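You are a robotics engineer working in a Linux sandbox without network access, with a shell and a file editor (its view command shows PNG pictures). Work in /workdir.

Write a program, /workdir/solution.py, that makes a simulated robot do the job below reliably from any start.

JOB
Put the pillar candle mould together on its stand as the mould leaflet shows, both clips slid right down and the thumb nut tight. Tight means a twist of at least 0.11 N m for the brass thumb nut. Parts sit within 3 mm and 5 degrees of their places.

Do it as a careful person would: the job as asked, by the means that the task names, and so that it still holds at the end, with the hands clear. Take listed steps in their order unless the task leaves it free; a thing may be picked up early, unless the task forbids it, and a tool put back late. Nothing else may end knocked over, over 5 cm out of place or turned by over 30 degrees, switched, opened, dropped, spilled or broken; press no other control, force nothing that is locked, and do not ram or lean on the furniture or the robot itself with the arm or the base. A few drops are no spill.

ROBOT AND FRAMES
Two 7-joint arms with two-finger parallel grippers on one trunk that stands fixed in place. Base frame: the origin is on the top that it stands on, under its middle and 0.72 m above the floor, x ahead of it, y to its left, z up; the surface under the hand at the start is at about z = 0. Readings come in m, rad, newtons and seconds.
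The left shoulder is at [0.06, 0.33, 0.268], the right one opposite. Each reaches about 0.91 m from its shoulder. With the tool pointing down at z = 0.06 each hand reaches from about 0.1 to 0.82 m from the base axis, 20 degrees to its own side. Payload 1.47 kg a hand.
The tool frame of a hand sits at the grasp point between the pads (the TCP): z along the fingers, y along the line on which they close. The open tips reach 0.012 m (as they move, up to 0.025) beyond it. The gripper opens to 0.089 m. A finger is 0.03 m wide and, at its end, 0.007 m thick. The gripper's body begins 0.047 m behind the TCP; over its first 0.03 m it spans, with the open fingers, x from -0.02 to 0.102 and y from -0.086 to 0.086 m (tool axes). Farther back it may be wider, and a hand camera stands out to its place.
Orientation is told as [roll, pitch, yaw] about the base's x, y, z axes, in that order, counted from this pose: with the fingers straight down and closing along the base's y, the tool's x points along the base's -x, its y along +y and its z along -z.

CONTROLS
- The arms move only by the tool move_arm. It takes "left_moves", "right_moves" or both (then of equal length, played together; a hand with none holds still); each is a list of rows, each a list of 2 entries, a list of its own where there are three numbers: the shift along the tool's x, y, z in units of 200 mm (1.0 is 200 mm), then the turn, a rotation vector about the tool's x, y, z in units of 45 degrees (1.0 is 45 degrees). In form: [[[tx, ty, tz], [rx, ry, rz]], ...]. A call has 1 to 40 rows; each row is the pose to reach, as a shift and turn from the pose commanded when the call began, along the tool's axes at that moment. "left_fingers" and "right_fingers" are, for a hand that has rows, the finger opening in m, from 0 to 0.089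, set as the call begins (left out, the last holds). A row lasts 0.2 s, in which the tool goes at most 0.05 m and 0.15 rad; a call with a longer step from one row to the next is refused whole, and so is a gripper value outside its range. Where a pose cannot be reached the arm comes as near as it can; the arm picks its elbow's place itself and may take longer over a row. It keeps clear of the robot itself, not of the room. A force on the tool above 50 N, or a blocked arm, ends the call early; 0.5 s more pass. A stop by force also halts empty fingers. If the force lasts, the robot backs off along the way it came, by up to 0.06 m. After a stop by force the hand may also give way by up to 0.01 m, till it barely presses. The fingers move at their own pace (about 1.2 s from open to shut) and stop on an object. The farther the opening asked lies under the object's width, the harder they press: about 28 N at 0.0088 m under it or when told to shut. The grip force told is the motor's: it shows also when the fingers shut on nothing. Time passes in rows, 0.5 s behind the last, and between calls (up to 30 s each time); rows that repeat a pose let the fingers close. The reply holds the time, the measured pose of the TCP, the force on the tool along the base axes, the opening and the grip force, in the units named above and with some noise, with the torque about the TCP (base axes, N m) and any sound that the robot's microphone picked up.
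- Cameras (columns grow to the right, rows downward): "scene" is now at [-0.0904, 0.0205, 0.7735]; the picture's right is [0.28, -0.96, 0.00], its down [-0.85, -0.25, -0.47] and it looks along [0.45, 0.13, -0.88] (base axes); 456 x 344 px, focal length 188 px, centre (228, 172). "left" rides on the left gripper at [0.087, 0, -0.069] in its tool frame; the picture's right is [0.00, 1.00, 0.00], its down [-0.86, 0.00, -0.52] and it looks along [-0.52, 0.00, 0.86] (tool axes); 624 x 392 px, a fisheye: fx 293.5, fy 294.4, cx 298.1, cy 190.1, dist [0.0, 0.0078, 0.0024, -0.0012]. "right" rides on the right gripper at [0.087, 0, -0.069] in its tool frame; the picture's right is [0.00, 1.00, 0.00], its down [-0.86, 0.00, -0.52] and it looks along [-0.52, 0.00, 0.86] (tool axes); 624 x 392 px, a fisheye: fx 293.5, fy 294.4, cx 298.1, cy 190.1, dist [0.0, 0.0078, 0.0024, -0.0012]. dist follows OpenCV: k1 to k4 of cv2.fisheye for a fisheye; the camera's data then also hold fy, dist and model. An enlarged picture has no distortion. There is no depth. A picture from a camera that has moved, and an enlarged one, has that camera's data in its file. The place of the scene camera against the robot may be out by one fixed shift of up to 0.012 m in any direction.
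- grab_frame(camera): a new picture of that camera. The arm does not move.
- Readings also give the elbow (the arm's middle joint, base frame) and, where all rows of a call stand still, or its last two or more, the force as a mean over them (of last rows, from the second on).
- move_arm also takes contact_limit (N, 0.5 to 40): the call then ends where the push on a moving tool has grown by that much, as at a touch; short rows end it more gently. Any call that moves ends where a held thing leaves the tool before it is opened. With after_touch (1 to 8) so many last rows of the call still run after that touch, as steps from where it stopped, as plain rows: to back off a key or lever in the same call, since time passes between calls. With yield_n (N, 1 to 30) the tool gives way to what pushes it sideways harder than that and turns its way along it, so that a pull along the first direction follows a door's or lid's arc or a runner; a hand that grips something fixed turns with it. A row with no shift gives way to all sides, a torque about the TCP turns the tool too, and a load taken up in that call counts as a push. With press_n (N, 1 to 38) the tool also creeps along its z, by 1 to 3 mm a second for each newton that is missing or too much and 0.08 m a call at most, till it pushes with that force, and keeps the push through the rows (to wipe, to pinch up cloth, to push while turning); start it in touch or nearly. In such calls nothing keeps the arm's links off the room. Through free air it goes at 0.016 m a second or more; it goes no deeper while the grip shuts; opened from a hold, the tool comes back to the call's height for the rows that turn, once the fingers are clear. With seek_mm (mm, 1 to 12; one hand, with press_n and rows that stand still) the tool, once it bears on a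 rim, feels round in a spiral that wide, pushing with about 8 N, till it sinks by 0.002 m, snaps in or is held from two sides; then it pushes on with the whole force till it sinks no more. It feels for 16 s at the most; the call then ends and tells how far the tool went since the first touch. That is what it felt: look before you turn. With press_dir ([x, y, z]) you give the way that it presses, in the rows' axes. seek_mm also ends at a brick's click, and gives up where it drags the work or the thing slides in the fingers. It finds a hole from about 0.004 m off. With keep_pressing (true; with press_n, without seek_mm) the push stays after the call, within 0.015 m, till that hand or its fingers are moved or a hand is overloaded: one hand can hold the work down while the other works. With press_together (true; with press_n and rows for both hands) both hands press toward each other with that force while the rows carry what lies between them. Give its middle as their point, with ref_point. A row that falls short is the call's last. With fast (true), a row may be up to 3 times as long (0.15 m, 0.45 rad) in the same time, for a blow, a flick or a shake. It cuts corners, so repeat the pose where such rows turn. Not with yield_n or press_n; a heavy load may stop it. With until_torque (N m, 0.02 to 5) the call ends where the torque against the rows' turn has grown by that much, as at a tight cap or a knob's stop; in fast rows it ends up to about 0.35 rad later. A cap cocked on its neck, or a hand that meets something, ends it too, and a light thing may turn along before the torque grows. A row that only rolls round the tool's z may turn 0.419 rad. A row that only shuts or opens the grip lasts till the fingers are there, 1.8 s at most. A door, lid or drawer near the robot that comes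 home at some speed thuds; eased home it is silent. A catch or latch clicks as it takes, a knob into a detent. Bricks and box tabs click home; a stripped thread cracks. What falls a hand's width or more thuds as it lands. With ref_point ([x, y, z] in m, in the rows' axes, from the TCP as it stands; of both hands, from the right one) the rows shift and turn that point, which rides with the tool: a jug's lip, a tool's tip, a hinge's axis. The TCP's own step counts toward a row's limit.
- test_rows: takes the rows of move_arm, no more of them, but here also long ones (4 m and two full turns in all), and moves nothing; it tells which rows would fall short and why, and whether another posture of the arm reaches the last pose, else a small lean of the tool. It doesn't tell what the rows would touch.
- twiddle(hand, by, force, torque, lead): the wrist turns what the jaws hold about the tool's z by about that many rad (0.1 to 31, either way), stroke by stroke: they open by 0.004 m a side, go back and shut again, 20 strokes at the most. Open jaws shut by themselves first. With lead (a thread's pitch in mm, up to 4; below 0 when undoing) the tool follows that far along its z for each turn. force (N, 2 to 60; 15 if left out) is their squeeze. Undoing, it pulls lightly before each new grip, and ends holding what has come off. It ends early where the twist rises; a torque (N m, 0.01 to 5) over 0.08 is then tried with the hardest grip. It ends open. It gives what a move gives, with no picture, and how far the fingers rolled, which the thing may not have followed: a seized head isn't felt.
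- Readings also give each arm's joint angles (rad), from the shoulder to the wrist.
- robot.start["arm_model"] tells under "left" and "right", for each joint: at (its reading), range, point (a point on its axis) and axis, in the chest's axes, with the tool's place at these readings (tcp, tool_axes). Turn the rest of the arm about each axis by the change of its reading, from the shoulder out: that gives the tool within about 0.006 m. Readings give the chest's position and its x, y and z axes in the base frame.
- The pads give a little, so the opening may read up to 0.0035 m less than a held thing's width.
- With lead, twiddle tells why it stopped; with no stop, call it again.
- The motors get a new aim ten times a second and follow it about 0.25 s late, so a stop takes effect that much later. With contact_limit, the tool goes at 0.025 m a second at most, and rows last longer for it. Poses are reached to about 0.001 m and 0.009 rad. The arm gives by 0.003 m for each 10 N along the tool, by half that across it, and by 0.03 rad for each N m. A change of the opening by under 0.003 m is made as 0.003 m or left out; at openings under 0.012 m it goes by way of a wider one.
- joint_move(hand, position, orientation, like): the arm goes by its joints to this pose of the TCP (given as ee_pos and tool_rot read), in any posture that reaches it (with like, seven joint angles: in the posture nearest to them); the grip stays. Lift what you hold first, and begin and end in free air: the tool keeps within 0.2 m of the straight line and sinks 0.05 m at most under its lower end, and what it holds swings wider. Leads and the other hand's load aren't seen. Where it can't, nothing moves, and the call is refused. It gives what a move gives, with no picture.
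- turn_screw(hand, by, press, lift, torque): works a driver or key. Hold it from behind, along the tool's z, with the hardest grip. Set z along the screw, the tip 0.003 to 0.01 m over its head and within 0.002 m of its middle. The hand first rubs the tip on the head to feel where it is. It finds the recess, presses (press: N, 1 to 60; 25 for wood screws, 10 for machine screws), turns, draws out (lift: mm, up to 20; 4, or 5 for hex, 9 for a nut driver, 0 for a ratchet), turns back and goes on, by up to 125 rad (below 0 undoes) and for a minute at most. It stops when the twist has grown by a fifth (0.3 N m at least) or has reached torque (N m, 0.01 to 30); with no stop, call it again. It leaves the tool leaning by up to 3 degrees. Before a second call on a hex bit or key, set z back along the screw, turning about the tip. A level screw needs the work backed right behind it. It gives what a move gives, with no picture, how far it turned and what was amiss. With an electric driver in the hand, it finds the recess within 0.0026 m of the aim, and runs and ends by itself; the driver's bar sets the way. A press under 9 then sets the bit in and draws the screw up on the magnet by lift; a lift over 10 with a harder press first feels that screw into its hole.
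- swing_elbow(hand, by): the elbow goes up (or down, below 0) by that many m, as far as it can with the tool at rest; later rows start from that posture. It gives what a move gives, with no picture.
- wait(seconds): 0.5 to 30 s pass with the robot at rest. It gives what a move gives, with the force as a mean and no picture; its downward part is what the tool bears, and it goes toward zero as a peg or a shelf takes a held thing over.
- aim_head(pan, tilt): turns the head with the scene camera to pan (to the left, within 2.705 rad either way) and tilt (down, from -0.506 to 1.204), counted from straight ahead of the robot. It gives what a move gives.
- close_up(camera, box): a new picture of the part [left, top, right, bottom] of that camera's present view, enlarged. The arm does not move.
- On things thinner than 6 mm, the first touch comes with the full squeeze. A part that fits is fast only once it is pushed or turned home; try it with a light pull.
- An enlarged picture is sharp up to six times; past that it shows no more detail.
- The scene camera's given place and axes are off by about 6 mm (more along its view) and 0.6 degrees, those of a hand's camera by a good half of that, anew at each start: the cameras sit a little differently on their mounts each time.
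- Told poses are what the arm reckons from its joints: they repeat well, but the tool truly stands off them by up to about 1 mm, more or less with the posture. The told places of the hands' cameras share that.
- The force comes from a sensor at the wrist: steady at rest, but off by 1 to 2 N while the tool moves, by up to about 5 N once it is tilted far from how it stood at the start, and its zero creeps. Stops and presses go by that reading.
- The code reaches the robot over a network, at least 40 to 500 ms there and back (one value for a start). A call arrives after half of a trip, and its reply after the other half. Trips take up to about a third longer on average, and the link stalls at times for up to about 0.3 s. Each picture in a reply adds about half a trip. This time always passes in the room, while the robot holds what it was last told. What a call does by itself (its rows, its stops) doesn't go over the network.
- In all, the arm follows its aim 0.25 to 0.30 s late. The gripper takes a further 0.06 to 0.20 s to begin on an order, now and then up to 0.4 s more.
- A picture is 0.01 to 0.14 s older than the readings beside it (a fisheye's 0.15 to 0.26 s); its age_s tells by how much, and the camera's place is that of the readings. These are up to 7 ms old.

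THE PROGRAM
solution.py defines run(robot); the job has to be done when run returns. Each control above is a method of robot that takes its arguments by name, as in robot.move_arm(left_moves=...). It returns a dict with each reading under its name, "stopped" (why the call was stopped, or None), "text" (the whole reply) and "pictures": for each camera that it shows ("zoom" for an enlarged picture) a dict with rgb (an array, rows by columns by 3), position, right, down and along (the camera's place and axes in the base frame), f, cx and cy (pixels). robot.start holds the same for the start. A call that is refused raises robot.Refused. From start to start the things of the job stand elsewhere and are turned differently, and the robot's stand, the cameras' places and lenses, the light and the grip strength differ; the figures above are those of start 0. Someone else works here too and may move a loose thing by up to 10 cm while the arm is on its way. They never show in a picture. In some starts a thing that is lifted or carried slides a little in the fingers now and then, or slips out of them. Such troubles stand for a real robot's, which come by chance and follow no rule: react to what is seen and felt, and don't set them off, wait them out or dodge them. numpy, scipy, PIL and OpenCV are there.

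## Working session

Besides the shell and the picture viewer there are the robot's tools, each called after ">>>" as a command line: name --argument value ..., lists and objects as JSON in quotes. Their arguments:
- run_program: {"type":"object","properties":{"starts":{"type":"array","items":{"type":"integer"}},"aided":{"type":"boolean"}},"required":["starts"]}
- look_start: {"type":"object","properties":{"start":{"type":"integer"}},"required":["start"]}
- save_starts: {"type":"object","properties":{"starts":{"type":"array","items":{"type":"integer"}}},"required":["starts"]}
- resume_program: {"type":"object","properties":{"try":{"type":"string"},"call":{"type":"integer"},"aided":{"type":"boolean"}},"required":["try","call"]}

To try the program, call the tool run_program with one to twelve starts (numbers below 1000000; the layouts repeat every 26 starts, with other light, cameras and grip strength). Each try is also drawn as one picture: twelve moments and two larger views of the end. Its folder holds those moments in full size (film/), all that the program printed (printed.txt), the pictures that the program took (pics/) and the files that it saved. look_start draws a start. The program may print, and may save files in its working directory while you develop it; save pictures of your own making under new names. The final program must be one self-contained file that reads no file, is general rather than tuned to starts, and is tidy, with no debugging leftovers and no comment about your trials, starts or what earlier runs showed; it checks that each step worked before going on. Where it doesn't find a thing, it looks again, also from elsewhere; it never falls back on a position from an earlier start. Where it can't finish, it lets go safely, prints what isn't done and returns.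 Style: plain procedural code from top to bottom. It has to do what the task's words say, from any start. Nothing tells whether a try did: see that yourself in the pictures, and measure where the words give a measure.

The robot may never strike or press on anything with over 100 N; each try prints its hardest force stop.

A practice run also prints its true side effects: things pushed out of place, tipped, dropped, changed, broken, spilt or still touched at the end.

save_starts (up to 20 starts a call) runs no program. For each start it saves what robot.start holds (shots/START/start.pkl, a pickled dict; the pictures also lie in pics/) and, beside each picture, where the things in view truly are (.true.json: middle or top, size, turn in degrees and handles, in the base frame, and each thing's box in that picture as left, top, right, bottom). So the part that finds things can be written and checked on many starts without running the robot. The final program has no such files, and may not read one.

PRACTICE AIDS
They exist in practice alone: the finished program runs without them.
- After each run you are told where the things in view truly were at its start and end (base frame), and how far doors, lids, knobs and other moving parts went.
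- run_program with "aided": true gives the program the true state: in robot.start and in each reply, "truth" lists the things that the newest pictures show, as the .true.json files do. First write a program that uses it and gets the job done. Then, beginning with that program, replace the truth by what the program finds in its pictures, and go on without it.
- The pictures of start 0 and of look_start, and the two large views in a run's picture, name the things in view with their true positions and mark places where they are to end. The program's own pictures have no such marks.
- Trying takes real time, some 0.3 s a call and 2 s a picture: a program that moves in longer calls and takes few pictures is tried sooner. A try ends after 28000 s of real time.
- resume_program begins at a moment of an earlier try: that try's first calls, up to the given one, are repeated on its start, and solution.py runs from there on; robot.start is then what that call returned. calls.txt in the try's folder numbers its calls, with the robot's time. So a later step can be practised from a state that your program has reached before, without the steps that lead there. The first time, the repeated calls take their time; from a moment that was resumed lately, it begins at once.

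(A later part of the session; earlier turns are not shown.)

```bash
cd /workdir && cat dev/src/60_handling.py dev/src/70_job.py
```

```text
# ---------------------------------------------------------------- handling the parts

NUT_TORQUE = 0.16  # N m, with a margin over the 0.11 that counts as tight
THREAD_PITCH = 0.8  # mm


def holding(cell):
    held = cell["held"]
    return bool(held) and abs(opening(cell, held["hand"]) - held["width"]) < min(6 * MM, 0.7 * held["width"])


def lift_clear(cell, hand, height):
    """Draw the hand straight up, slowly at first; also outward if the arm's own base bars the way."""
    aim = cell["aim"][hand]
    top, outward = raised(aim, height), frame(0.015 * unit((aim[:3, 3] - shoulder(cell, hand)) * [1, 1, 0]))
    if move(cell, hand, between(aim, raised(aim, min(height, 0.02)), 0.005) + [top], length=0.015):
        return True
    detour = [outward @ cell["aim"][hand], outward @ top]
    return not cell["reading"]["stopped"] and move(cell, hand, detour, length=0.01)


def inspect(cell, thing, enough, most):
    """Look at a part from its ends and sides until enough() holds, so many times at the most."""
    middle, maps = points_of(thing, "middle"), surroundings(cell, None)
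    hand = nearest_hand(cell, middle)
    yaw = heading(thing["pose"][:3, 2] if thing["pose"][2, 2] < 0.7 else thing["pose"][:3, :3] @ (X + Y))
    cell["focus"] = thing
    for turn, tilt in ((0, 0), (180, 0), (35, 15), (215, 15), (-35, 15), (145, 15), (70, -20), (-110, -20)):
        goal = frame(middle, (yaw + turn * DEG) * Z) @ DOWNWARD @ turned(tilt * DEG * Y) @ frame((0.04, 0, -0.1))
        goal = raised(goal, max(0, 0.02 - headroom(maps["travel"], goal, np.vstack(hand_points(WIDE, WIDE)))))
        if not enough() and thing["looks"] < most and can_visit(cell, hand, maps, [goal], WIDE):
            thing["looks"] += 1
            travel(cell, hand, maps, goal)
            confirm(cell, hand, thing)
    park(cell, hand)


def level_out(thing, maps):
    """A thing on even ground lies flat, so a slight tilt in its measured pose is taken out."""
    pose, middle = thing["pose"], points_of(thing, "middle")
    up = pose[:3, :3] @ np.rint(pose[2, :3])
    if angle_between(up, Z) < 5 * DEG and np.ptp(maps["body"][map_index(maps["body"], points_of(thing))]) < MM:
        thing["pose"] = frame(middle, np.cross(up, Z)) @ frame(-middle) @ pose


def feel_for_ground(cell, hand, width):
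    """Touch the ground lightly, then rise so that the tips will just clear it as they close to this width."""
    move(cell, hand, [raised(cell["aim"][hand], -9 * MM)], length=0.0006, contact_limit=3)
    rise = tip_reach(width) - tip_reach(opening(cell, hand)) + 0.3 * MM
    move(cell, hand, [raised(tool_pose(cell, hand), rise)])


def pick_up(cell, plan):
    """Look again from just above, then grip the part and lift it. False if it lies too far off for the plan."""
    hand, thing, grip, width, maps = (plan[key] for key in ("hand", "thing", "grip", "width", "maps"))
    planned, name = thing["pose"], thing["kind"]
    lowest = carry(planned @ grip, np.vstack(hand_points(width, open_gap(width))))[:, 2].min()
    cell["focus"] = thing
    cell["failures"].append(planned @ grip)
    travel(cell, hand, maps, raised(planned @ grip, max(0.05, 0.1 - lowest)))
    for other in neighbours(cell, thing, 0.2):
        expect(measure(cell, hand, other) is not False, f"a {other['kind']} is no longer where it was")
    expect(confirm(cell, hand, thing), f"the {name} is out of sight")
    level_out(thing, maps)
    room = hand_room(maps, thing["pose"] @ grip, width)
    if any(apart(planned, thing["pose"]) > [6 * MM, 6 * DEG]) or room < -0.5 * MM:
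        cell["failures"].pop()
        return False
    goal = raised(thing["pose"] @ grip, max(0, 0.7 * MM - room))
    move(cell, hand, [raised(goal, cell["aim"][hand][2, 3] - goal[2, 3])])
    move(cell, hand, [goal], length=0.005, contact_limit=6)
    expect(apart(goal, tool_pose(cell, hand))[0] < 2.5 * MM, f"the fingers did not get down to the {name}")
    there = measure(cell, hand, thing) is not False and all(apart(goal, thing["pose"] @ grip) < [4 * MM, 20 * DEG])
    expect(there, f"the {name} is not between the fingers")
    if name == "half" and lowest < 0.012:
        feel_for_ground(cell, hand, width)
    set_fingers(cell, hand, max(0, width - 10 * MM))
    cell["held"] = dict(plan, grip=inverse(thing["pose"]) @ tool_pose(cell, hand), origin=thing["pose"])
    expect(holding(cell), f"the fingers missed the {name}")
    expect(lift_clear(cell, hand, 0.03) and holding(cell), f"the {name} did not come up with the hand")
    measure_held(cell)
    cell["failures"].pop()
    return True


def measure_held(cell):
    """Measure how the part sits in the fingers now. The rubber seal is a little squashed there."""
    held = cell["held"]
    hand, thing, kind, forms = held["hand"], held["thing"], held["thing"]["kind"], None
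    expect(holding(cell), f"the {kind} slipped out of the fingers")
    if kind == "seal":
        forms = [squashed(SHAPES[kind], held["grip"][:3, 1], share) for share in np.r_[0.03, 0:0.07:0.004]]
    thing["pose"] = tool_pose(cell, hand) @ inverse(held["grip"])
    seen = measure(cell, hand, thing, 2 * MM, 3 * DEG, forms) or measure(cell, hand, thing, 5 * MM, 10 * DEG, forms)
    expect(seen, f"the {kind} can't be made out in the fingers")
    held["grip"] = inverse(thing["pose"]) @ tool_pose(cell, hand)


def let_go(cell, rise):
    """Open the fingers and draw the hand up."""
    held, cell["held"] = cell["held"], None
    hand = held["hand"]
    held["thing"].update(pose=tool_pose(cell, hand) @ inverse(held["grip"]), looks=0)
    set_fingers(cell, hand, open_gap(held["width"]))
    lift_clear(cell, hand, rise)


def set_down(cell, goal):
    """Stand the held part on the bench at this pose. If it doesn't stay so, it has to be looked for anew."""
    held = cell["held"]
    hand, thing = held["hand"], held["thing"]
    thing["been"].append(goal)
    travel(cell, hand, held["maps"], raised(goal @ held["grip"], 0.03))
    measure_held(cell)
    move(cell, hand, [raised(goal @ held["grip"], 0.03)])
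    if move(cell, hand, [raised(goal @ held["grip"], 4 * MM)], length=0.004, contact_limit=5):
        move(cell, hand, [raised(goal @ held["grip"], -3 * MM)], length=0.001, contact_limit=3)
    let_go(cell, 0.08)
    if not measure(cell, hand, thing, 3 * MM, 4 * DEG) or any(apart(goal, thing["pose"]) > [8 * MM, 12 * DEG]):
        forget(cell, thing)


def put_aside(cell):
    """Set the held part down on a free spot, lying as it did; or else where it was taken from."""
    held = cell["held"]
    hand, origin = held["hand"], dict(held["thing"], pose=held["origin"])
    foot = np.r_[points_of(origin, "middle")[:2], points_of(origin, "corners")[:, 2].min()]
    goals = [frame(spot, yaw * DEG * Z) @ frame(-foot) @ origin["pose"]
             for _, spot in free_spots(cell, held["maps"]["exact"], foot, 0.13) for yaw in (0, 60, -60)]
    goals = (goal for goal in goals if hand_room(held["maps"], goal @ held["grip"], held["width"]) > -5 * MM
             and can_visit(cell, hand, held["maps"], [goal @ held["grip"]], None))
    set_down(cell, next(goals, origin["pose"]))


def sight_stand(cell, hand):
    """How the stand lies against its known pose, as this hand sees it from here."""
    stand = things_of(cell, "stand")[0]
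    known = stand["pose"]
    view = screened(cell, close_view(cell, hand, points_of(stand, "points")), stand)
    matched, seen = fit(SHAPES["stand"], known, view, 1.5 * MM)
    shift = carry(seen, 0.05 * Z) - carry(known, 0.05 * Z)
    return frame(shift * (matched > 0.45 and norm(shift) < 2 * MM))


def line_up(cell, hand, goal):
    """Go to the goal; gives the shift that makes up for most of what the arm lags there."""
    move(cell, hand, [goal], length=0.005, contact_limit=6)
    return frame(0.6 * (goal[:3, 3] - tool_pose(cell, hand)[:3, 3]) * [1, 1, 0])


def lower_into(cell, goal, mouth):
    """Lower the held part to its goal; it meets its guide at the mouth's height above that. True if it got there."""
    held = cell["held"]
    hand, kind, end = held["hand"], held["thing"]["kind"], goal @ held["grip"]
    outward = {"half": unit(goal[:3, 1] * [1, 1, 0]), "clip": goal[:3, 0]}.get(kind, 0 * X)

    def beside(millimetres, height):
        return frame(millimetres * MM * outward + height * Z) @ end

    move(cell, hand, [beside(5 if kind == "half" else 1.5, cell["aim"][hand][2, 3] - end[2, 3])])
    if kind == "half" and not move(cell, hand, [beside(5, 0.03)], contact_limit=5):
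        return False
    end = line_up(cell, hand, beside(0.8 if kind == "half" else 1.5, mouth + 3 * MM)) @ end
    entry = [beside(0, max(0, mouth - 0.01))]
    if kind == "clip":
        # Its back passes outside the flanges, then slides along them so that its lips get behind the beads.
        entry = [beside(1.5, mouth - 2 * MM), beside(-1, mouth - 2 * MM), beside(-1, mouth - 8 * MM)] + entry
    if kind == "seal":
        # It grips the rod harder than the fingers may grip it, so it only gets a light push here.
        move(cell, hand, [end], length=0.0015, contact_limit=5)
        press_down(cell, hand, np.clip(cell["reading"][hand + "_grip_force"] / 3, 5, 10))
    elif move(cell, hand, entry, length=0.0015, contact_limit=12 if kind == "clip" else 7):
        move(cell, hand, [end], length=0.004, contact_limit=25)
        if kind != "nut":
            press_down(cell, hand, 15 if kind == "clip" else 6, 5)
    short = tool_pose(cell, hand)[2, 3] - end[2, 3]
    relax(cell, hand)
    return short < {"seal": 2 * MM, "nut": 3 * MM}.get(kind, 1.5 * MM)


def fit_on(cell, plan):
    """Take the held part over its seat, measure both, lower it in and let go."""
    hand, thing, kind = plan["hand"], plan["thing"], plan["thing"]["kind"]
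    height = (inverse(stand_pose(cell)) @ plan["goal"])[2, 3]
    mouth = {"half": 0.026, "clip": 0.094, "collar": 0.094}.get(kind, ROD_TIP) - height
    hover = (0.094 if kind == "clip" else ROD_TIP) + 0.012 - height
    travel(cell, hand, plan["maps"], raised(plan["goal"] @ cell["held"]["grip"], hover))
    for x, y in ((0, 0), (0, 0), (0.7, 0), (-0.7, 0), (0, 0.8), (1.3, -0.4), (-1.3, -0.4)):
        measure_held(cell)
        goal = sight_stand(cell, hand) @ plan["goal"] @ frame((x * MM, y * MM, 0))
        expect(all(apart(plan["grip"], cell["held"]["grip"]) < [12 * MM, 20 * DEG]), f"the {kind} has slid too far")
        if lower_into(cell, goal, mouth) or not holding(cell):
            let_go(cell, 0.06)
            if kind == "half":
                thing["pose"] = plan["seat"]
            if kind != "clip" or seated(cell, thing):
                expect(measure(cell, hand, thing, 3 * MM, 4 * DEG), f"the {kind} did not stay on the stand")
            return
        lift_clear(cell, hand, hover - (tool_pose(cell, hand) @ inverse(cell["held"]["grip"]) - goal)[2, 3])
    raise RuntimeError(f"the {kind} does not go in")


def nearest_seat(cell, thing):
    kind, pose = thing["kind"], thing["pose"]
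    spins = (0, np.pi) if kind == "bar" else (0,)
    seats = [stand_pose(cell) @ seat @ turned(spin * Z) for seat, spin in product(SEATS[kind], spins)]
    seat = min(seats, key=lambda seat: apart(seat, pose) @ [1, 0.01])
    return spun_like(seat, pose) if kind in ROUND else seat


def seat_error(cell, thing):
    """How far a part is from its nearest seat: level distance, height above it and angle."""
    seat = nearest_seat(cell, thing)
    offset = points_of(thing, "middle") - carry(seat, SHAPES[thing["kind"]]["middle"])
    return np.array([norm(offset[:2]), offset[2], apart(seat, thing["pose"])[1]])


def seated(cell, thing):
    aside, above, angle = seat_error(cell, thing)
    return aside < 2.4 * MM and -3.5 * MM < above < 2.3 * MM and angle < 4 * DEG


def over_seat(cell, thing):
    """Whether the part is on the rod or on its guides, however far down."""
    return all(seat_error(cell, thing)[::2] < [4 * MM, 16 * DEG]) and thing["pose"][2, 3] < ROD_TIP


def push_down(cell, thing):
    """Push the seal down with the finger tips astride the rod, or a clip with their corner on one of its jaws.

    A seal that sits on the rod's tip is first pushed on squarely; for the rest of its way the hand leans clear.
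    """
    kind, end, maps = thing["kind"], nearest_seat(cell, thing), surroundings(cell, thing)
    gap, top, aside, yaws, tilts = 0.016, 0.012, 0, range(0, 360, 15), (45, -39)
    if kind == "clip":
        gap, top, aside, yaws, tilts = 0, 0.07, 0.008, (90, 270), (35, -35)
    elif thing["pose"][2, 3] > 0.119:
        end, tilts = raised(end, 0.094), (0,)
    poses = [raised(end, top) @ turned(yaw * DEG * Z) @ DOWNWARD @ frame(aside * np.sign(tilt) * X, tilt * DEG * Y)
             @ frame((np.sign(tilt) * 0.016, 0, -tip_reach(gap))) for yaw, tilt in product(yaws, tilts)]
    hand, goal = reach_with_empty_hand(cell, maps, poses, gap)
    way = thing["pose"][2, 3] - end[2, 3] + 8 * MM
    above = raised(goal, max(way, ROD_TIP + 7 * MM - end[2, 3] if kind == "seal" else 0.06))
    travel(cell, hand, surroundings(cell, None), above)
    goal = line_up(cell, hand, raised(goal, way)) @ goal
    move(cell, hand, [raised(goal, MM)], length=0.003, contact_limit=40 if kind == "seal" else 20)
    for _ in range(3):
        if tool_pose(cell, hand)[2, 3] > goal[2, 3] + (0 if any(tilts) else 6 * MM):
            newtons = np.clip(force(cell, hand)[2] + 10, 20, 38 if kind == "seal" else 20)
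            press_down(cell, hand, newtons, 10 if any(tilts) else 4)
    thing.update(pose=raised(end, max(0, tool_pose(cell, hand)[2, 3] - goal[2, 3])), doubted=True, looks=0)
    move(cell, hand, [raised(above, 0.03)], length=0.01)
    measure(cell, hand, thing, 3 * MM, 3 * DEG)
    park(cell, hand)


def screw_down(cell, nut):
    """Take the nut from straight above, run it down the thread and tighten it."""
    seat, gap, maps = stand_pose(cell) @ SEATS["nut"][0], 0.036, surroundings(cell, nut)
    grip = DOWNWARD @ frame(-(tip_reach(0.026) + 4 * MM) * Z)
    poses = [seat @ turned(yaw * DEG * Z) @ grip for yaw in range(0, 360, 15)]
    hand, goal = reach_with_empty_hand(cell, maps, poses, gap)
    for _ in range(8):
        travel(cell, hand, maps, raised(goal, 0.035))
        expect(measure(cell, hand, nut) and over_seat(cell, nut), "the nut is not on the rod")
        onto = frame(points_of(nut, "middle") - carry(seat, SHAPES["nut"]["middle"])) @ goal
        onto = line_up(cell, hand, raised(onto, 0.012)) @ onto
        expect(move(cell, hand, [onto], length=0.004, contact_limit=6), "the fingers met something beside the nut")
        reply = note(cell, cell["robot"].twiddle(hand=hand, by=25, lead=THREAD_PITCH, torque=NUT_TORQUE))
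        lift_clear(cell, hand, 0.03)
        if "torque" in (reply["stopped"] or ""):
            expect(measure(cell, hand, nut) and seated(cell, nut), "the nut is tight before it is down")
            measure(cell, hand, things_of(cell, "bar")[0], 2 * MM, 5 * DEG)
            park(cell, hand)
            return
    raise RuntimeError("the nut does not get tight")
# ---------------------------------------------------------------- the job

SURE = 20  # the evidence, in edge points, from which a part's ends count as told apart
MOST_STEPS = 100
MOST_SETBACKS = 8  # in a row


def find(cell, kind):
    """Look for the parts of this kind, from more places if need be; others that are missing are noted too."""
    for places in (LOOKOUTS, MORE_LOOKOUTS):
        look_around(cell, [kind] if kind == "stand" else SEATS, [kind], places)
        for thing in cell["things"]:
            thing["doubted"] = False


def get_ready(cell):
    """Find the stand, calibrate the hands' cameras, and survey the bench."""
    for hand in HANDS:
        park(cell, hand)
        calibrate_on_pads(cell, hand)
    cell["things"] = things_of(cell, "arm base")
    find(cell, "stand")
    expect(things_of(cell, "stand"), "the stand was not found")
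    for hand in HANDS:
        if arm_terms(cell, hand, stand_pose(cell))[1] < 0.6:
            calibrate_on_stand(cell, hand)
    cell["ground"] = new_ground()
    look_around(cell, SEATS, [], LOOKOUTS)
    cell["ready"] = True


def next_kind(cell):
    return next((kind for kind in SEATS if open_seats(cell, kind)), None)


def advance(cell):
    """Do the next thing that brings the leaflet's next part nearer to its seat."""
    kind = next_kind(cell)
    for thing in cell["things"]:
        if thing["doubted"] and over_seat(cell, thing):
            inspect(cell, thing, lambda: not thing["doubted"], thing["looks"] + 3)
    find(cell, kind)
    parts = [thing for thing in things_of(cell, kind) if thing["loose"]]
    expect(parts, f"no {kind} was found")
    for part in parts:
        cell["focus"] = part
        if over_seat(cell, part):
            if kind == "nut":
                screw_down(cell, part)
            elif kind in ("seal", "clip") and seat_error(cell, part)[1] > 1.5 * MM:
                push_down(cell, part)
                if part["doubted"] or seat_error(cell, part)[1] > 5 * MM:
                    return
            if not seated(cell, part):
                inspect(cell, part, lambda: seated(cell, part), 2)
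            if seated(cell, part):
                part["loose"], cell["last_fitted"] = False, part
                return
        elif kind in TELLTALES and part["pose"][2, 2] < 0.7 and part["sureness"] < SURE:
            inspect(cell, part, lambda: part["sureness"] >= SURE, 8)
    plan = next_plan(cell, parts)
    if not plan:
        for part in parts:
            forget(cell, part)
        look_around(cell, SEATS, [], MORE_LOOKOUTS)
        raise RuntimeError(f"there is no way to grip the {kind}")
    if pick_up(cell, plan):
        if "seat" in plan:
            fit_on(cell, plan)
        else:
            set_down(cell, plan["goal"])
    park(cell, plan["hand"])


def recover(cell, gently):
    """Get rid of what is still held, take both hands away, and doubt the places of all that may have moved."""
    for thing in cell["things"]:
        knockable = thing is cell["last_fitted"] and thing["kind"] in ("half", "collar", "bar")
        thing["doubted"] = thing["loose"] = thing["loose"] or (knockable and bool(cell["held"]))
    held = cell["held"]
    if holding(cell) and gently:
        put_aside(cell)
    elif held:
        if opening(cell, held["hand"]) > max(0, held["width"] - 10 * MM) + 2 * MM:
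            aim = cell["aim"][held["hand"]]
            lowest = carry(aim @ inverse(held["grip"]), SHAPES[held["thing"]["kind"]]["corners"])[:, 2].min()
            move(cell, held["hand"], [raised(aim, -lowest)], length=0.004, contact_limit=4)
        let_go(cell, 0.05)
        forget(cell, held["thing"])
    for hand in HANDS:
        if cell["aim"][hand][2, 3] < 0.17:
            lift_clear(cell, hand, 0.18 - cell["aim"][hand][2, 3])
        park(cell, hand)


def tidy_up(cell):
    """Recover from a setback: gently, or else by lowering what is held and letting it go."""
    for gently in (True, False):
        try:
            recover(cell, gently)
            return
        except Exception as trouble:
            print(f"Setback: {trouble}.")


def report(cell):
    if not cell["ready"]:
        print("Not done: nothing is assembled, as the stand could not be found and measured.")
        return
    undone = [kind for kind in SEATS
              if open_seats(cell, kind) or not all(seated(cell, part) for part in things_of(cell, kind))]
    if undone:
        print(f"Not done: these parts are not fitted: {', '.join(undone)}.")
    else:
        print("The mould is assembled and the nut is tight.")


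def run(robot):
    cell, setbacks = new_cell(robot), 0
    for _ in range(MOST_STEPS):
        try:
            if not cell["ready"]:
                get_ready(cell)
            if not next_kind(cell):
                break
            advance(cell)
            setbacks = 0
        except Exception as trouble:
            print(f"Setback: {trouble}.")
            tidy_up(cell)
            setbacks += 1
            if setbacks == MOST_SETBACKS:
                break
    report(cell)
```

```bash
cd /workdir && cat dev/src/30_edges.py dev/src/40_seeing.py
```

```text
# ---------------------------------------------------------------- measuring a part by its edges

def project(view, points):
    local = (points - view["pose"][:3, 3]) @ view["pose"][:3, :3]
    if view["fisheye"]:
        off_axis = np.maximum(norm(local[..., :2]), 1e-9)
        angle = np.arctan2(off_axis, local[..., 2])
        scale = angle * (1 + angle ** 2 * np.polyval(view["dist"][::-1], angle ** 2)) / off_axis
    else:
        scale = 1 / np.maximum(local[..., 2], 0.01)
    return local[..., :2] * scale[..., None] * view["focal"] + view["centre"]


def sample(image, pixels):
    flat = np.float32(pixels).reshape(-1, 2)
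    rows = -(-len(flat) // 1000)
    grid = np.resize(flat, (rows, 1000, 2))
    values = cv2.remap(image, grid, None, cv2.INTER_LINEAR, borderMode=cv2.BORDER_REPLICATE)
    return values.reshape(-1, *image.shape[2:])[:len(flat)].reshape(*pixels.shape[:-1], *image.shape[2:])


def in_picture(view, pixels, border=3):
    size = np.array(view["rgb"].shape[1::-1])
    return np.all((pixels > border) & (pixels < size - 1 - border), axis=-1)


def find_edges(view):
    """Add the picture's colour edges to the view, and for 12 directions a map of the nearest one."""
    smooth = cv2.GaussianBlur(np.sqrt(np.float32(view["rgb"]) + 20), (0, 0), 1.2)
    gx, gy = cv2.Scharr(smooth, -1, 1, 0) / 32, cv2.Scharr(smooth, -1, 0, 1) / 32
    xx, yy, xy = (gx * gx).sum(2), (gy * gy).sum(2), (gx * gy).sum(2)
    strength = np.sqrt((xx + yy + np.hypot(xx - yy, 2 * xy)) / 2)
    rows, columns = np.nonzero(strength > max(0.06, 3.5 * np.percentile(strength, 40)))
    direction = np.arctan2(2 * xy, xx - yy)[rows, columns] / 2
    normals = np.c_[np.cos(direction), np.sin(direction)]
    step = normals / np.abs(normals).max(1, keepdims=True)
    pixels, peak = np.c_[columns, rows], strength[rows, columns]
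    ahead, behind = sample(strength, pixels + step), sample(strength, pixels - step)
    flanks = np.minimum(sample(strength, pixels + 2.5 * normals), sample(strength, pixels - 2.5 * normals))
    crest = (peak > ahead) & (peak >= behind) & (flanks < 0.6 * peak)
    shift = (ahead - behind)[crest] / (2 * (2 * peak - ahead - behind)[crest])
    pixels, direction = pixels[crest], direction[crest]
    view["edge_points"] = np.vstack([[-1e4, -1e4], pixels + step[crest] * shift[:, None]])
    view["edge_normals"] = np.vstack([[1, 0], normals[crest]])
    view["edge_strength"] = np.r_[0, peak[crest]]
    gaps, nearest = [], []
    for k in range(12):
        chosen = np.flatnonzero(np.abs(np.sin(direction - k * np.pi / 12)) < np.sin(18 * DEG))
        blank = np.ones(strength.shape, np.uint8)
        blank[pixels[chosen, 1], pixels[chosen, 0]] = 0
        gap, label = cv2.distanceTransformWithLabels(blank, cv2.DIST_L2, 5, labelType=cv2.DIST_LABEL_PIXEL)
        gap[[0, -1]] = gap[:, [0, -1]] = 1e3
        gaps.append(np.minimum(gap, 1e3))
        nearest.append(np.int32(np.r_[0, chosen + 1])[label])
    view["gaps"], view["nearest"] = np.array(gaps), np.array(nearest)


def edge_index(view, points, runs):
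    """Where model edge points fall in the edge maps, with their pixels and their normals in the picture."""
    pixels = project(view, points)
    along = unit(project(view, points + runs * 1e-4) - pixels)
    normals = along[..., ::-1] * [1, -1]
    bins = np.rint(np.arctan2(normals[..., 1], normals[..., 0]) * 12 / np.pi).astype(int) % 12
    whole = np.rint(np.clip(pixels, 0, np.array(view["rgb"].shape[1::-1]) - 1)).astype(int)
    return (bins, whole[..., 1], whole[..., 0]), pixels, normals


def hidden(eye, points, triangles):
    corners = triangles - eye
    corners = corners[np.linalg.det(corners) < -1e-13]
    weights = np.float32(np.linalg.inv(corners).transpose(2, 0, 1)) @ np.float32(points - eye).T
    return ((weights.min(0) > 0) & (weights.sum(0) > 1.003)).any(0)


def outline(model, pose, view):
    """The edge points of the model, and their directions, that this view shows."""
    eye = carry(inverse(pose), view["pose"][:3, 3])
    left, right = ((normal * unit(eye - model["points"])).sum(1) for normal in model["normals"])
    crease = model["sharp"] & (np.minimum(left, right) > 0.06)
    chosen = np.flatnonzero(crease | (left * right < 0))
    points = model["points"][chosen]
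    screens = np.vstack([model["triangles"], carry(inverse(pose), view["screens"])])
    chosen = chosen[~hidden(eye, points, screens) & in_picture(view, project(view, carry(pose, points)))]
    return model["points"][chosen], model["runs"][chosen]


def pixel_size(view, point):
    return norm(point - view["pose"][:3, 3]) / view["focal"][0]


def mismatch(view, poses, points, runs, reach):
    """For each pose, the mean gap between model and picture edges, as a share of the reach in pixels."""
    turns = poses[:, :3, :3].transpose(0, 2, 1)
    index = edge_index(view, points @ turns + poses[:, None, :3, 3], runs @ turns)[0]
    return np.minimum(view["gaps"][index] / reach, 1).mean(1)


def jiggle(model, pose, view, shift, turn, seed=0):
    """The best match among random poses that lie ever closer round the best one so far."""
    chance = np.random.default_rng(seed)
    size, sight = pixel_size(view, pose[:3, 3]), unit(pose[:3, 3] - view["pose"][:3, 3])
    for scale in (1, 0.7, 0.45, 0.3, 0.2):
        points, runs = outline(model, pose, view)
        if len(points) < 20:
            break
        some = chance.permutation(len(points))[:90]
        steps = chance.normal(size=(400, 6)) * scale * np.repeat([shift, turn], 3)
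        steps[:, :3] += np.outer(chance.normal(size=len(steps)), 2 * scale * shift * sight)
        steps[0] = 0
        poses = np.tile(pose, (len(steps), 1, 1))
        poses[:, :3, :3] = Rotation.from_rotvec(steps[:, 3:]).as_matrix() @ pose[:3, :3]
        poses[:, :3, 3] = carry(pose, points.mean(0)) + steps[:, :3] - poses[:, :3, :3] @ points.mean(0)
        reach = max(2.5, 1.2 * scale * shift / size)
        pose = poses[np.argmin(mismatch(view, poses, points[some], runs[some], reach))]
    return pose


def fit(model, pose, view, reach=1.0 * MM):
    """Pull the model's edges onto the picture's. Gives the share that match, evened over directions, and the pose."""
    start, size = pose, pixel_size(view, pose[:3, 3])
    prior = np.diag(np.repeat([1 / (3 * MM), 1 / (5 * DEG)], 3) ** 2)
    final = max(0.8, 0.1 * MM / size)
    for step, width in enumerate(np.r_[np.geomspace(max(reach / size, final), final, 12), [final] * 3]):
        if step % 4 == 0:
            points, runs = outline(model, pose, view)
            if len(points) < 20:
                return 0.0, start
        index, pixels, normals = edge_index(view, carry(pose, points), runs @ pose[:3, :3].T)
        nearest = view["nearest"][index]
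        offsets = view["edge_points"][nearest] - pixels
        gaps = (offsets * normals).sum(1)
        misses = np.maximum(np.abs(gaps), norm(offsets) - 1.5)
        weights = np.minimum(1, view["edge_strength"][nearest] / 0.2) / (1 + (misses / width) ** 2) ** 2 / width ** 2
        slopes = np.array([((project(view, carry(nudged(pose, small), points)) - pixels) * normals).sum(1)
                           for small in np.eye(6) * 1e-6]).T / 1e-6
        information = slopes.T @ (slopes * weights[:, None]) + prior
        pull = slopes.T @ (weights * gaps) - prior @ twist_of(inverse(start) @ pose)
        pose = nudged(pose, np.linalg.solve(information, pull))
    parallel = (abs(normals @ normals.T) > np.cos(15 * DEG)).mean(1)
    return np.average(np.exp(-(misses / (2.5 * final)) ** 2), weights=1 / np.maximum(parallel, 0.2)), pose


def best_fit(model, pose, view, shift, turn):
    """The best of several fits that begin round this pose."""
    best = fit(model, pose, view)
    for seed in range(8):
        if best[0] > (0.9 if seed < 2 else 0.8):
            break
        start, scale = (best[1], 0.5) if seed % 2 else (pose, 1 + seed / 4)
        best = max(best, fit(model, jiggle(model, start, view, scale * shift, scale * turn, seed), view), key=first)
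    return best


def share_shown(model, pose, view):
    """How much of the edges that face the camera is in the picture and not behind something else."""
    unhindered = dict(view, screens=view["screens"][:0], focal=view["focal"] / 100, centre=np.array([50, 50]))
    return len(outline(model, pose, view)[0]) / max(1, len(outline(model, pose, unhindered)[0]))


def search(kind, view, ray, floor, spread):
    """Fit a thing that rests in any way at about this height, within the spread of where the ray meets it."""
    model, eye, guesses = SHAPES[kind], view["pose"][:3, 3], []
    steps = np.arange(-spread, spread + MM, 3 * MM)
    shifts = np.array([(x, y, 0) for x in steps for y in steps if np.hypot(x, y) < spread + MM])
    corner = np.array(view["rgb"].shape[1::-1]) - 1
    for quarters in RESTS[kind]:
        rest = raised(resting(kind, quarters), floor)
        upright = abs(rest[2, 2]) > 0.5
        height = {"stand": 0.014, "half": 0.08 if upright else 0.02}.get(kind, carry(rest, model["middle"])[2])
        spot = (eye + ray * (height - eye[2]) / ray[2]) * [1, 1, 0]
        for yaw in range(0, 1 if kind in ROUND and upright else 180 if kind in ("stand", "bar") else 360, 10):
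            pose = frame(spot, yaw * DEG * Z) @ rest
            points, runs = outline(model, pose, dict(view, screens=view["screens"][:0]))
            some = np.unique(np.rint(points / (4 * MM)) @ [1, 1e3, 1e6], return_index=True)[1]
            if len(some) < 15:
                continue
            points = carry(pose, points[some])
            index, pixels, _ = edge_index(view, points, runs[some] @ pose[:3, :3].T)
            slopes = np.array([project(view, points + MM * axis) - pixels for axis in (X, Y, Z)]) / MM
            moved = np.rint(np.clip(pixels + np.tensordot(shifts, slopes, 1), 0, corner)).astype(int)
            gaps = view["gaps"][index[0], moved[..., 1], moved[..., 0]] * pixel_size(view, spot)
            costs = np.minimum(gaps, 5 * MM).mean(1)
            guesses.append((costs.min(), frame(shifts[costs.argmin()]) @ pose))
    fits = [fit(model, jiggle(model, pose, view, 3 * MM, 7 * DEG), view) for _, pose in sorted(guesses, key=first)[:7]]
    if not fits:
        return 0.0, None
    matched, pose = max(fits, key=lambda found: found[0] * share_shown(model, found[1], view) ** 0.4)
    return best_fit(model, pose, view, 3 * MM, 7 * DEG) if matched > 0.25 else (matched, pose)


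def edge_support(model, pose, view):
    """Above zero where the picture shows most of the model's visible edges, below where it doesn't."""
    points, runs = outline(model, pose, view)
    gaps = view["gaps"][edge_index(view, carry(pose, points), runs @ pose[:3, :3].T)[0]]
    return np.sum((gaps < max(2.1, 0.35 * MM / pixel_size(view, pose[:3, 3]))) - 0.5)
# ---------------------------------------------------------------- finding and measuring things

COLOURS = {"stand": "grey", "seal": "red", "clip": "blue", "collar": "yellow", "nut": "yellow", "bar": "wood",
           "half": "grey", "socket": "wood", "arm base": "grey"}
PATCH_SIZES = {"stand": (100, 260), "seal": (25, 80), "clip": (10, 130), "collar": (40, 110), "nut": (14, 45),
               "bar": (35, 130), "half": (30, 190)}
GOOD_MATCH = {"stand": 0.7, "seal": 0.72, "half": 0.64, "clip": 0.66, "collar": 0.74, "bar": 0.8, "nut": 0.74}
PERCHES = {"seal": 0.128, "half": 0.094, "clip": 0.094, "collar": 0.09, "bar": 0.114, "nut": 0.124}
LOOKOUTS = [(-55, 0.27), (-10, 0.27), (35, 0.27)]
MORE_LOOKOUTS = [(-32, 0.21), (12, 0.21), (62, 0.24), (25, 0.42), (-10, 0.42), (-40, 0.42), (-68, 0.3)]


def new_thing(kind, pose):
    """Sureness is the evidence so far that the part's ends are not mixed up."""
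    return dict(kind=kind, pose=pose, loose=kind in SEATS, sureness=0.0, been=[], looks=0, doubted=False)


def things_of(cell, kind):
    return [thing for thing in cell["things"] if thing["kind"] == kind]


def forget(cell, thing):
    cell["things"] = [other for other in cell["things"] if other is not thing]


def missing(cell, kinds):
    return [kind for kind in COLOURS if kind in kinds and len(things_of(cell, kind)) < len(SEATS.get(kind, [0]))]


def stand_pose(cell):
    return things_of(cell, "stand")[0]["pose"]


def screened(cell, view, skip=None):
    """The view with the known things as further screens."""
    triangles = [points_of(thing, "triangles") for thing in cell["things"]
                 if thing is not skip and in_picture(view, project(view, points_of(thing))).any()]
    return dict(view, screens=np.vstack([view["screens"], *triangles]))


def settle_ends(thing, view):
    """Weigh which way up a nearly symmetrical part is, and turn its pose over if need be. Only near views tell."""
    kind, pose = thing["kind"], thing["pose"]
    if kind in TELLTALES and norm(points_of(thing, "middle") - view["pose"][:3, 3]) < 0.3:
        model = TELLTALES[kind]
        thing["sureness"] += edge_support(model, pose, view) - edge_support(model, pose @ FLIPS[kind], view)
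    if kind in FLIPS and thing["sureness"] + 8 * pose[2, 2] < -1:
        thing.update(pose=pose @ FLIPS[kind], sureness=-thing["sureness"])


def measure(cell, hand, thing, shift=2 * MM, turn=2 * DEG, forms=None):
    """Correct a thing's pose from a close picture. True if it is there, False if not, None if out of sight.

    A soft thing comes with the forms that it may have taken, the likeliest first.
    """
    model, *others = forms or [SHAPES[thing["kind"]]]
    wide, points = screened(cell, present_view(cell, hand), thing), points_of(thing, "points")
    seen = in_picture(wide, project(wide, points)) & ~hidden(wide["pose"][:3, 3], points, wide["screens"])
    if seen.mean() < (0.5 if thing["loose"] and thing is not cell["focus"] else 0.12):
        return None
    view = screened(cell, close_view(cell, hand, points[seen]), thing)
    found = best_fit(model, thing["pose"], view, shift, turn)
    matched, pose = max([found] + [fit(form, found[1], view) for form in others], key=first)
    if thing["kind"] == "clip" and not cell["held"]:
        # Its outline is the same back to front; only the inner edges tell.
        reverse = fit(model, pose @ turned(np.pi * Z), view)
        if reverse[0] > matched + 0.1:
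            matched, pose = reverse
    if matched < 0.6 or (not cell["held"] and norm(carry(pose, model["middle"]) - points_of(thing, "middle")) > 0.015):
        return False
    thing["pose"] = spun_like(pose, thing["pose"]) if thing["kind"] in ROUND else pose
    thing["doubted"] = False
    if not cell["held"] and thing["loose"]:
        settle_ends(thing, view)
    return True


def confirm(cell, hand, thing):
    """Measure a thing, which is forgotten if it has gone. True if it was in sight."""
    there = measure(cell, hand, thing, 3 * MM, 3 * DEG)
    if there is False:
        forget(cell, thing)
        raise RuntimeError(f"the {thing['kind']} is no longer where it was")
    return there


def colour_masks(view):
    """Masks of the colours that matter, judged against the bench's green so that the light drops out."""
    light = np.log(cv2.GaussianBlur(np.float32(view["rgb"]), (0, 0), 0.8) + 4)
    tints = np.dstack([light[..., 0] - light[..., 1], light[..., 2] - light[..., 1], light.max(2)])
    lit = tints[tints[..., 2] > np.percentile(tints[..., 2], 35)]
    bench = np.median(lit[lit[:, :2].max(1) <= np.percentile(lit[:, :2].max(1), 6)], axis=0)
    bench = np.median(lit[norm(lit[:, :2] - bench[:2]) < 0.07], axis=0)
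    red, blue, bright = (tints - bench).transpose(2, 0, 1)
    warm, pale = (red > 0.26) & (red < 0.6), bright - 2.5 * blue > 0.58
    return dict(bench=(np.hypot(red, blue) < 0.07) & (bright > -1.2), red=(red > 0.7) & (abs(blue) < 0.4),
                board=warm & ~pale & (blue > -0.26) & (blue < -0.03) & (bright > -1.3), blue=blue > 0.33,
                wood=warm & pale & (blue > -0.52) & (blue < -0.12), yellow=warm & (blue <= -0.52),
                grey=(abs(red - 0.17) < 0.11) & (blue > 0.03) & (blue < 0.24) & (bright > -1.15))


def known_mask(cell, view, colour=None):
    """Where the picture shows known things; only those of this colour, if one is given."""
    mask = np.zeros(view["rgb"].shape[:2], np.uint8)
    for thing in cell["things"]:
        if colour in (None, COLOURS[thing["kind"]]):
            for triangle in np.rint(project(view, points_of(thing, "triangles"))).astype(np.int32):
                cv2.fillConvexPoly(mask, triangle, 1)
    return cv2.dilate(mask, np.ones((5, 5))) > 0


def rays_through(view, pixels):
    flat = (pixels - view["centre"]) / view["focal"]
    angle = norm(flat)
    for _ in range(3):
        angle = norm(flat) / (1 + angle ** 2 * np.polyval(view["dist"][::-1], angle ** 2))
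    return np.c_[unit(flat) * np.sin(angle)[:, None], np.cos(angle)] @ view["pose"][:3, :3].T


def hand_mask(view):
    grid = np.mgrid[2:view["rgb"].shape[0]:4, 2:view["rgb"].shape[1]:4]
    eye = view["pose"][:3, 3]
    covered = hidden(eye, eye + rays_through(view, grid[::-1].reshape(2, -1).T), view["screens"])
    return cv2.resize(np.uint8(covered.reshape(grid.shape[1:])), view["rgb"].shape[1::-1]) > 0


def patches(view, mask, ground, sizes):
    """The ray, place and size of each patch of the mask that lies on the ground nearby and has such a size in mm."""
    count, labels = cv2.connectedComponents(cv2.dilate(np.uint8(mask), np.ones((3, 3))))
    eye, found = view["pose"][:3, 3], []
    for label in np.flatnonzero(np.bincount(labels[mask], minlength=count) > 40):
        middle, radius = cv2.minEnclosingCircle(np.argwhere(mask & (labels == label))[:, ::-1].astype(np.float32))
        ray = rays_through(view, np.array([middle]))[0]
        spot = eye + ray * (0.02 - eye[2]) / min(ray[2], -0.01)
        size = 2 * radius * pixel_size(view, spot)
        fringe = cv2.dilate(np.uint8(labels == label), np.ones((13, 13))) > (labels == label)
        if ray[2] < -0.72 and spot[0] > -0.03 and sizes[0] < size / MM < sizes[1] and ground[fringe].mean() > 0.15:
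            found.append((ray[2], ray, spot, size))
    return [patch[1:] for patch in sorted(found, key=first)]


def floors_under(cell, kind, eye, ray):
    """The heights at which a thing on this ray may rest: perched on the mould, on the stand's plate, on the bench."""
    floors = []
    for stand in things_of(cell, "stand"):
        for height, extent in ((PERCHES[kind], [0.045, 0.035]), (0.018, [0.07, 0.055])):
            spot = carry(inverse(stand["pose"]), eye + ray * (height + 0.008 - eye[2]) / ray[2])
            if all(abs(spot[:2]) < extent):
                floors.append(height)
    return floors + [0.003]


def recognise(cell, hand, kind, floor, ray, spot, size):
    """Take a close look at a patch. Gives the thing of this kind that is there, if any, and a clip's socket."""
    model = SHAPES[kind]
    span = 0.16 if kind == "stand" else norm(np.ptp(model["corners"], axis=0)[:2])
    spread = np.clip(abs(size - span) / 2 + (22 if COLOURS[kind] == "grey" else 4) * MM, 6 * MM, 48 * MM)
    radius = max(size, span) / 2 + (25 * MM if kind == "half" else 4 * MM)
    view = screened(cell, close_view(cell, hand, spot + radius * np.vstack([np.eye(3), -np.eye(3)])))
    matched, pose = search(kind, view, ray, floor, spread)
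    sockets = []
    if kind == "clip" and matched > 0.3 and abs(pose[2, 2]) > 0.95:
        pose = pose if pose[2, 2] > 0 else pose @ FLIPS[kind]
        around = dict(view, screens=np.vstack([view["screens"], carry(pose, model["triangles"])]))
        upright = spun_like(frame(pose[:3, 3]), pose)
        socket_matched, socket = best_fit(SHAPES["socket"], upright, around, 2 * MM, 3 * DEG)
        if socket_matched > 0.5:
            sockets = [new_thing("socket", socket)]
            view["screens"] = np.vstack([view["screens"], points_of(sockets[0], "triangles")])
            matched, pose = max((best_fit(model, socket @ turned(k * 90 * DEG * Z), view, MM, 2 * DEG)
                                 for k in range(4)), key=first)
    if matched < GOOD_MATCH[kind] or share_shown(model, pose, view) < 0.5:
        return []
    thing = new_thing(kind, pose)
    settle_ends(thing, view)
    return [thing] + sockets


def plausible(cell, thing, floor, view, mask):
    """Whether a thing that was just found has its colour, rests on something, and isn't known already."""
    points, least = points_of(thing), 0.1 if COLOURS[thing["kind"]] == "grey" else 0.25
    coloured = sample(np.float32(mask), project(view, points)).mean() > least
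    known = any(norm(points_of(other, "middle") - points_of(thing, "middle")) < 0.011 for other in cell["things"]
                if other["kind"] == thing["kind"])
    return coloured and not known and -0.012 < points[:, 2].min() - floor < 0.032


def look_from(cell, hand, place, kinds):
    """From this lookout, search for the missing things of these kinds and chart the bench."""
    goal = lookout(cell, hand, *place)
    if not in_reach(cell, hand, swing(cell, hand, cell["aim"][hand], wrist_roll(cell, hand), goal)[0]):
        return
    swing_over(cell, hand, goal, OVERHEAD)
    view = wide_view(cell, hand)
    own_hand = hand_mask(view)
    masks = {colour: mask & ~own_hand for colour, mask in colour_masks(view).items()}
    for thing in cell["things"]:
        if thing["doubted"] and unit(points_of(thing, "middle") - view["pose"][:3, 3])[2] < -0.8:
            if measure(cell, hand, thing) is False:
                forget(cell, thing)
    ground = masks["bench"] | masks["board"] | known_mask(cell, view)
    for kind in missing(cell, kinds):
        unexplained = masks[COLOURS[kind]] & ~known_mask(cell, view, COLOURS[kind])
        for patch in patches(view, unexplained, ground, PATCH_SIZES[kind])[:4]:
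            for floor in floors_under(cell, kind, view["pose"][:3, 3], patch[0]) if missing(cell, [kind]) else []:
                found = recognise(cell, hand, kind, floor, *patch)
                if found and plausible(cell, found[0], floor, view, masks[COLOURS[kind]]):
                    cell["things"] += found
                    break
    chart(cell["ground"], view, masks, known_mask(cell, view) & ~own_hand)


def look_around(cell, kinds, needed, places):
    """Search from these lookouts, with the likelier hand first, until the needed kinds are all found."""
    for hand in sorted(HANDS, key=lambda hand: hand != cell["last_hand"]):
        for place in places:
            if not needed or missing(cell, needed) or any(thing["doubted"] for thing in cell["things"]):
                look_from(cell, hand, place, kinds)
        park(cell, hand)


def calibrate_on_pads(cell, hand):
    """Find roughly how the hand's camera sits on its mount, from where it shows the hand's own open pads."""
    tool, gap = tool_pose(cell, hand), opening(cell, hand)
    side, tip = gap / 2 / MM + 0.2, tip_reach(gap) / MM - 0.2
    pads = shape([block(-14.6, 14.6, y, y + 7.6, tip - 40, tip) for y in (side, -side - 7.6)], spacing=1.5 * MM)
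    view = close_view(cell, hand, carry(tool, pads["points"]))
    matched, seen = best_fit(pads, tool, dict(view, screens=view["screens"][:0]), 4 * MM, 0.5 * DEG)
    shift = carry(tool, pads["middle"]) - carry(seen, pads["middle"])
    if matched > 0.3 and norm(shift) < 0.015:
        cell["mount"][hand] = inverse(view["told"]) @ frame(shift) @ view["pose"]


def calibrate_on_stand(cell, hand):
    """Find exactly how the hand's camera sits on its mount: the stand must come out the same from all sides."""
    stand, sights = things_of(cell, "stand")[0], []
    bearing, distance = arm_terms(cell, hand, stand["pose"])[:2]
    for roll, tilt, back in ((-2, 0, 0.1), (-0.7, 25, 0.2), (0.7, -20, 0.1), (2, 10, 0.14)):
        for lean in (0, 15, 30):
            goal = arm_pose(cell, hand, (bearing, distance, 0.1, 0, lean * DEG, roll))
            goal = goal @ turned(tilt * DEG * Y) @ frame(-back * Z)
            if strain(cell, hand, goal) < 2.5 and arm_terms(cell, hand, goal)[1] > 0.17:
                swing_over(cell, hand, goal, 0.2)
                view = screened(cell, close_view(cell, hand, points_of(stand, "points"), 14 * MM), stand)
                matched, pose = best_fit(SHAPES["stand"], stand["pose"], view, 4 * MM, DEG)
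                sights += [(view["told"], inverse(view["pose"]) @ pose)] * bool(matched > 0.68)
                break
    expect(len(sights) >= 3, "the stand could not be measured")

    def misfit(values):
        place = inverse(frame(values[6:9], values[9] * Z))
        gaps = [twist_of(place @ nudged(told, values[:6]) @ seen) * [1, 1, 1, 0.2, 0.2, 0.2] for told, seen in sights]
        return np.r_[np.ravel(gaps), values[8]] / MM

    values = least_squares(misfit, np.r_[np.zeros(6), stand["pose"][:3, 3], heading(stand["pose"][:3, 0])]).x
    cell["mount"][hand], stand["pose"] = frame(values[:3], values[3:6]), frame(values[6:9], values[9] * Z)
    park(cell, hand)
```

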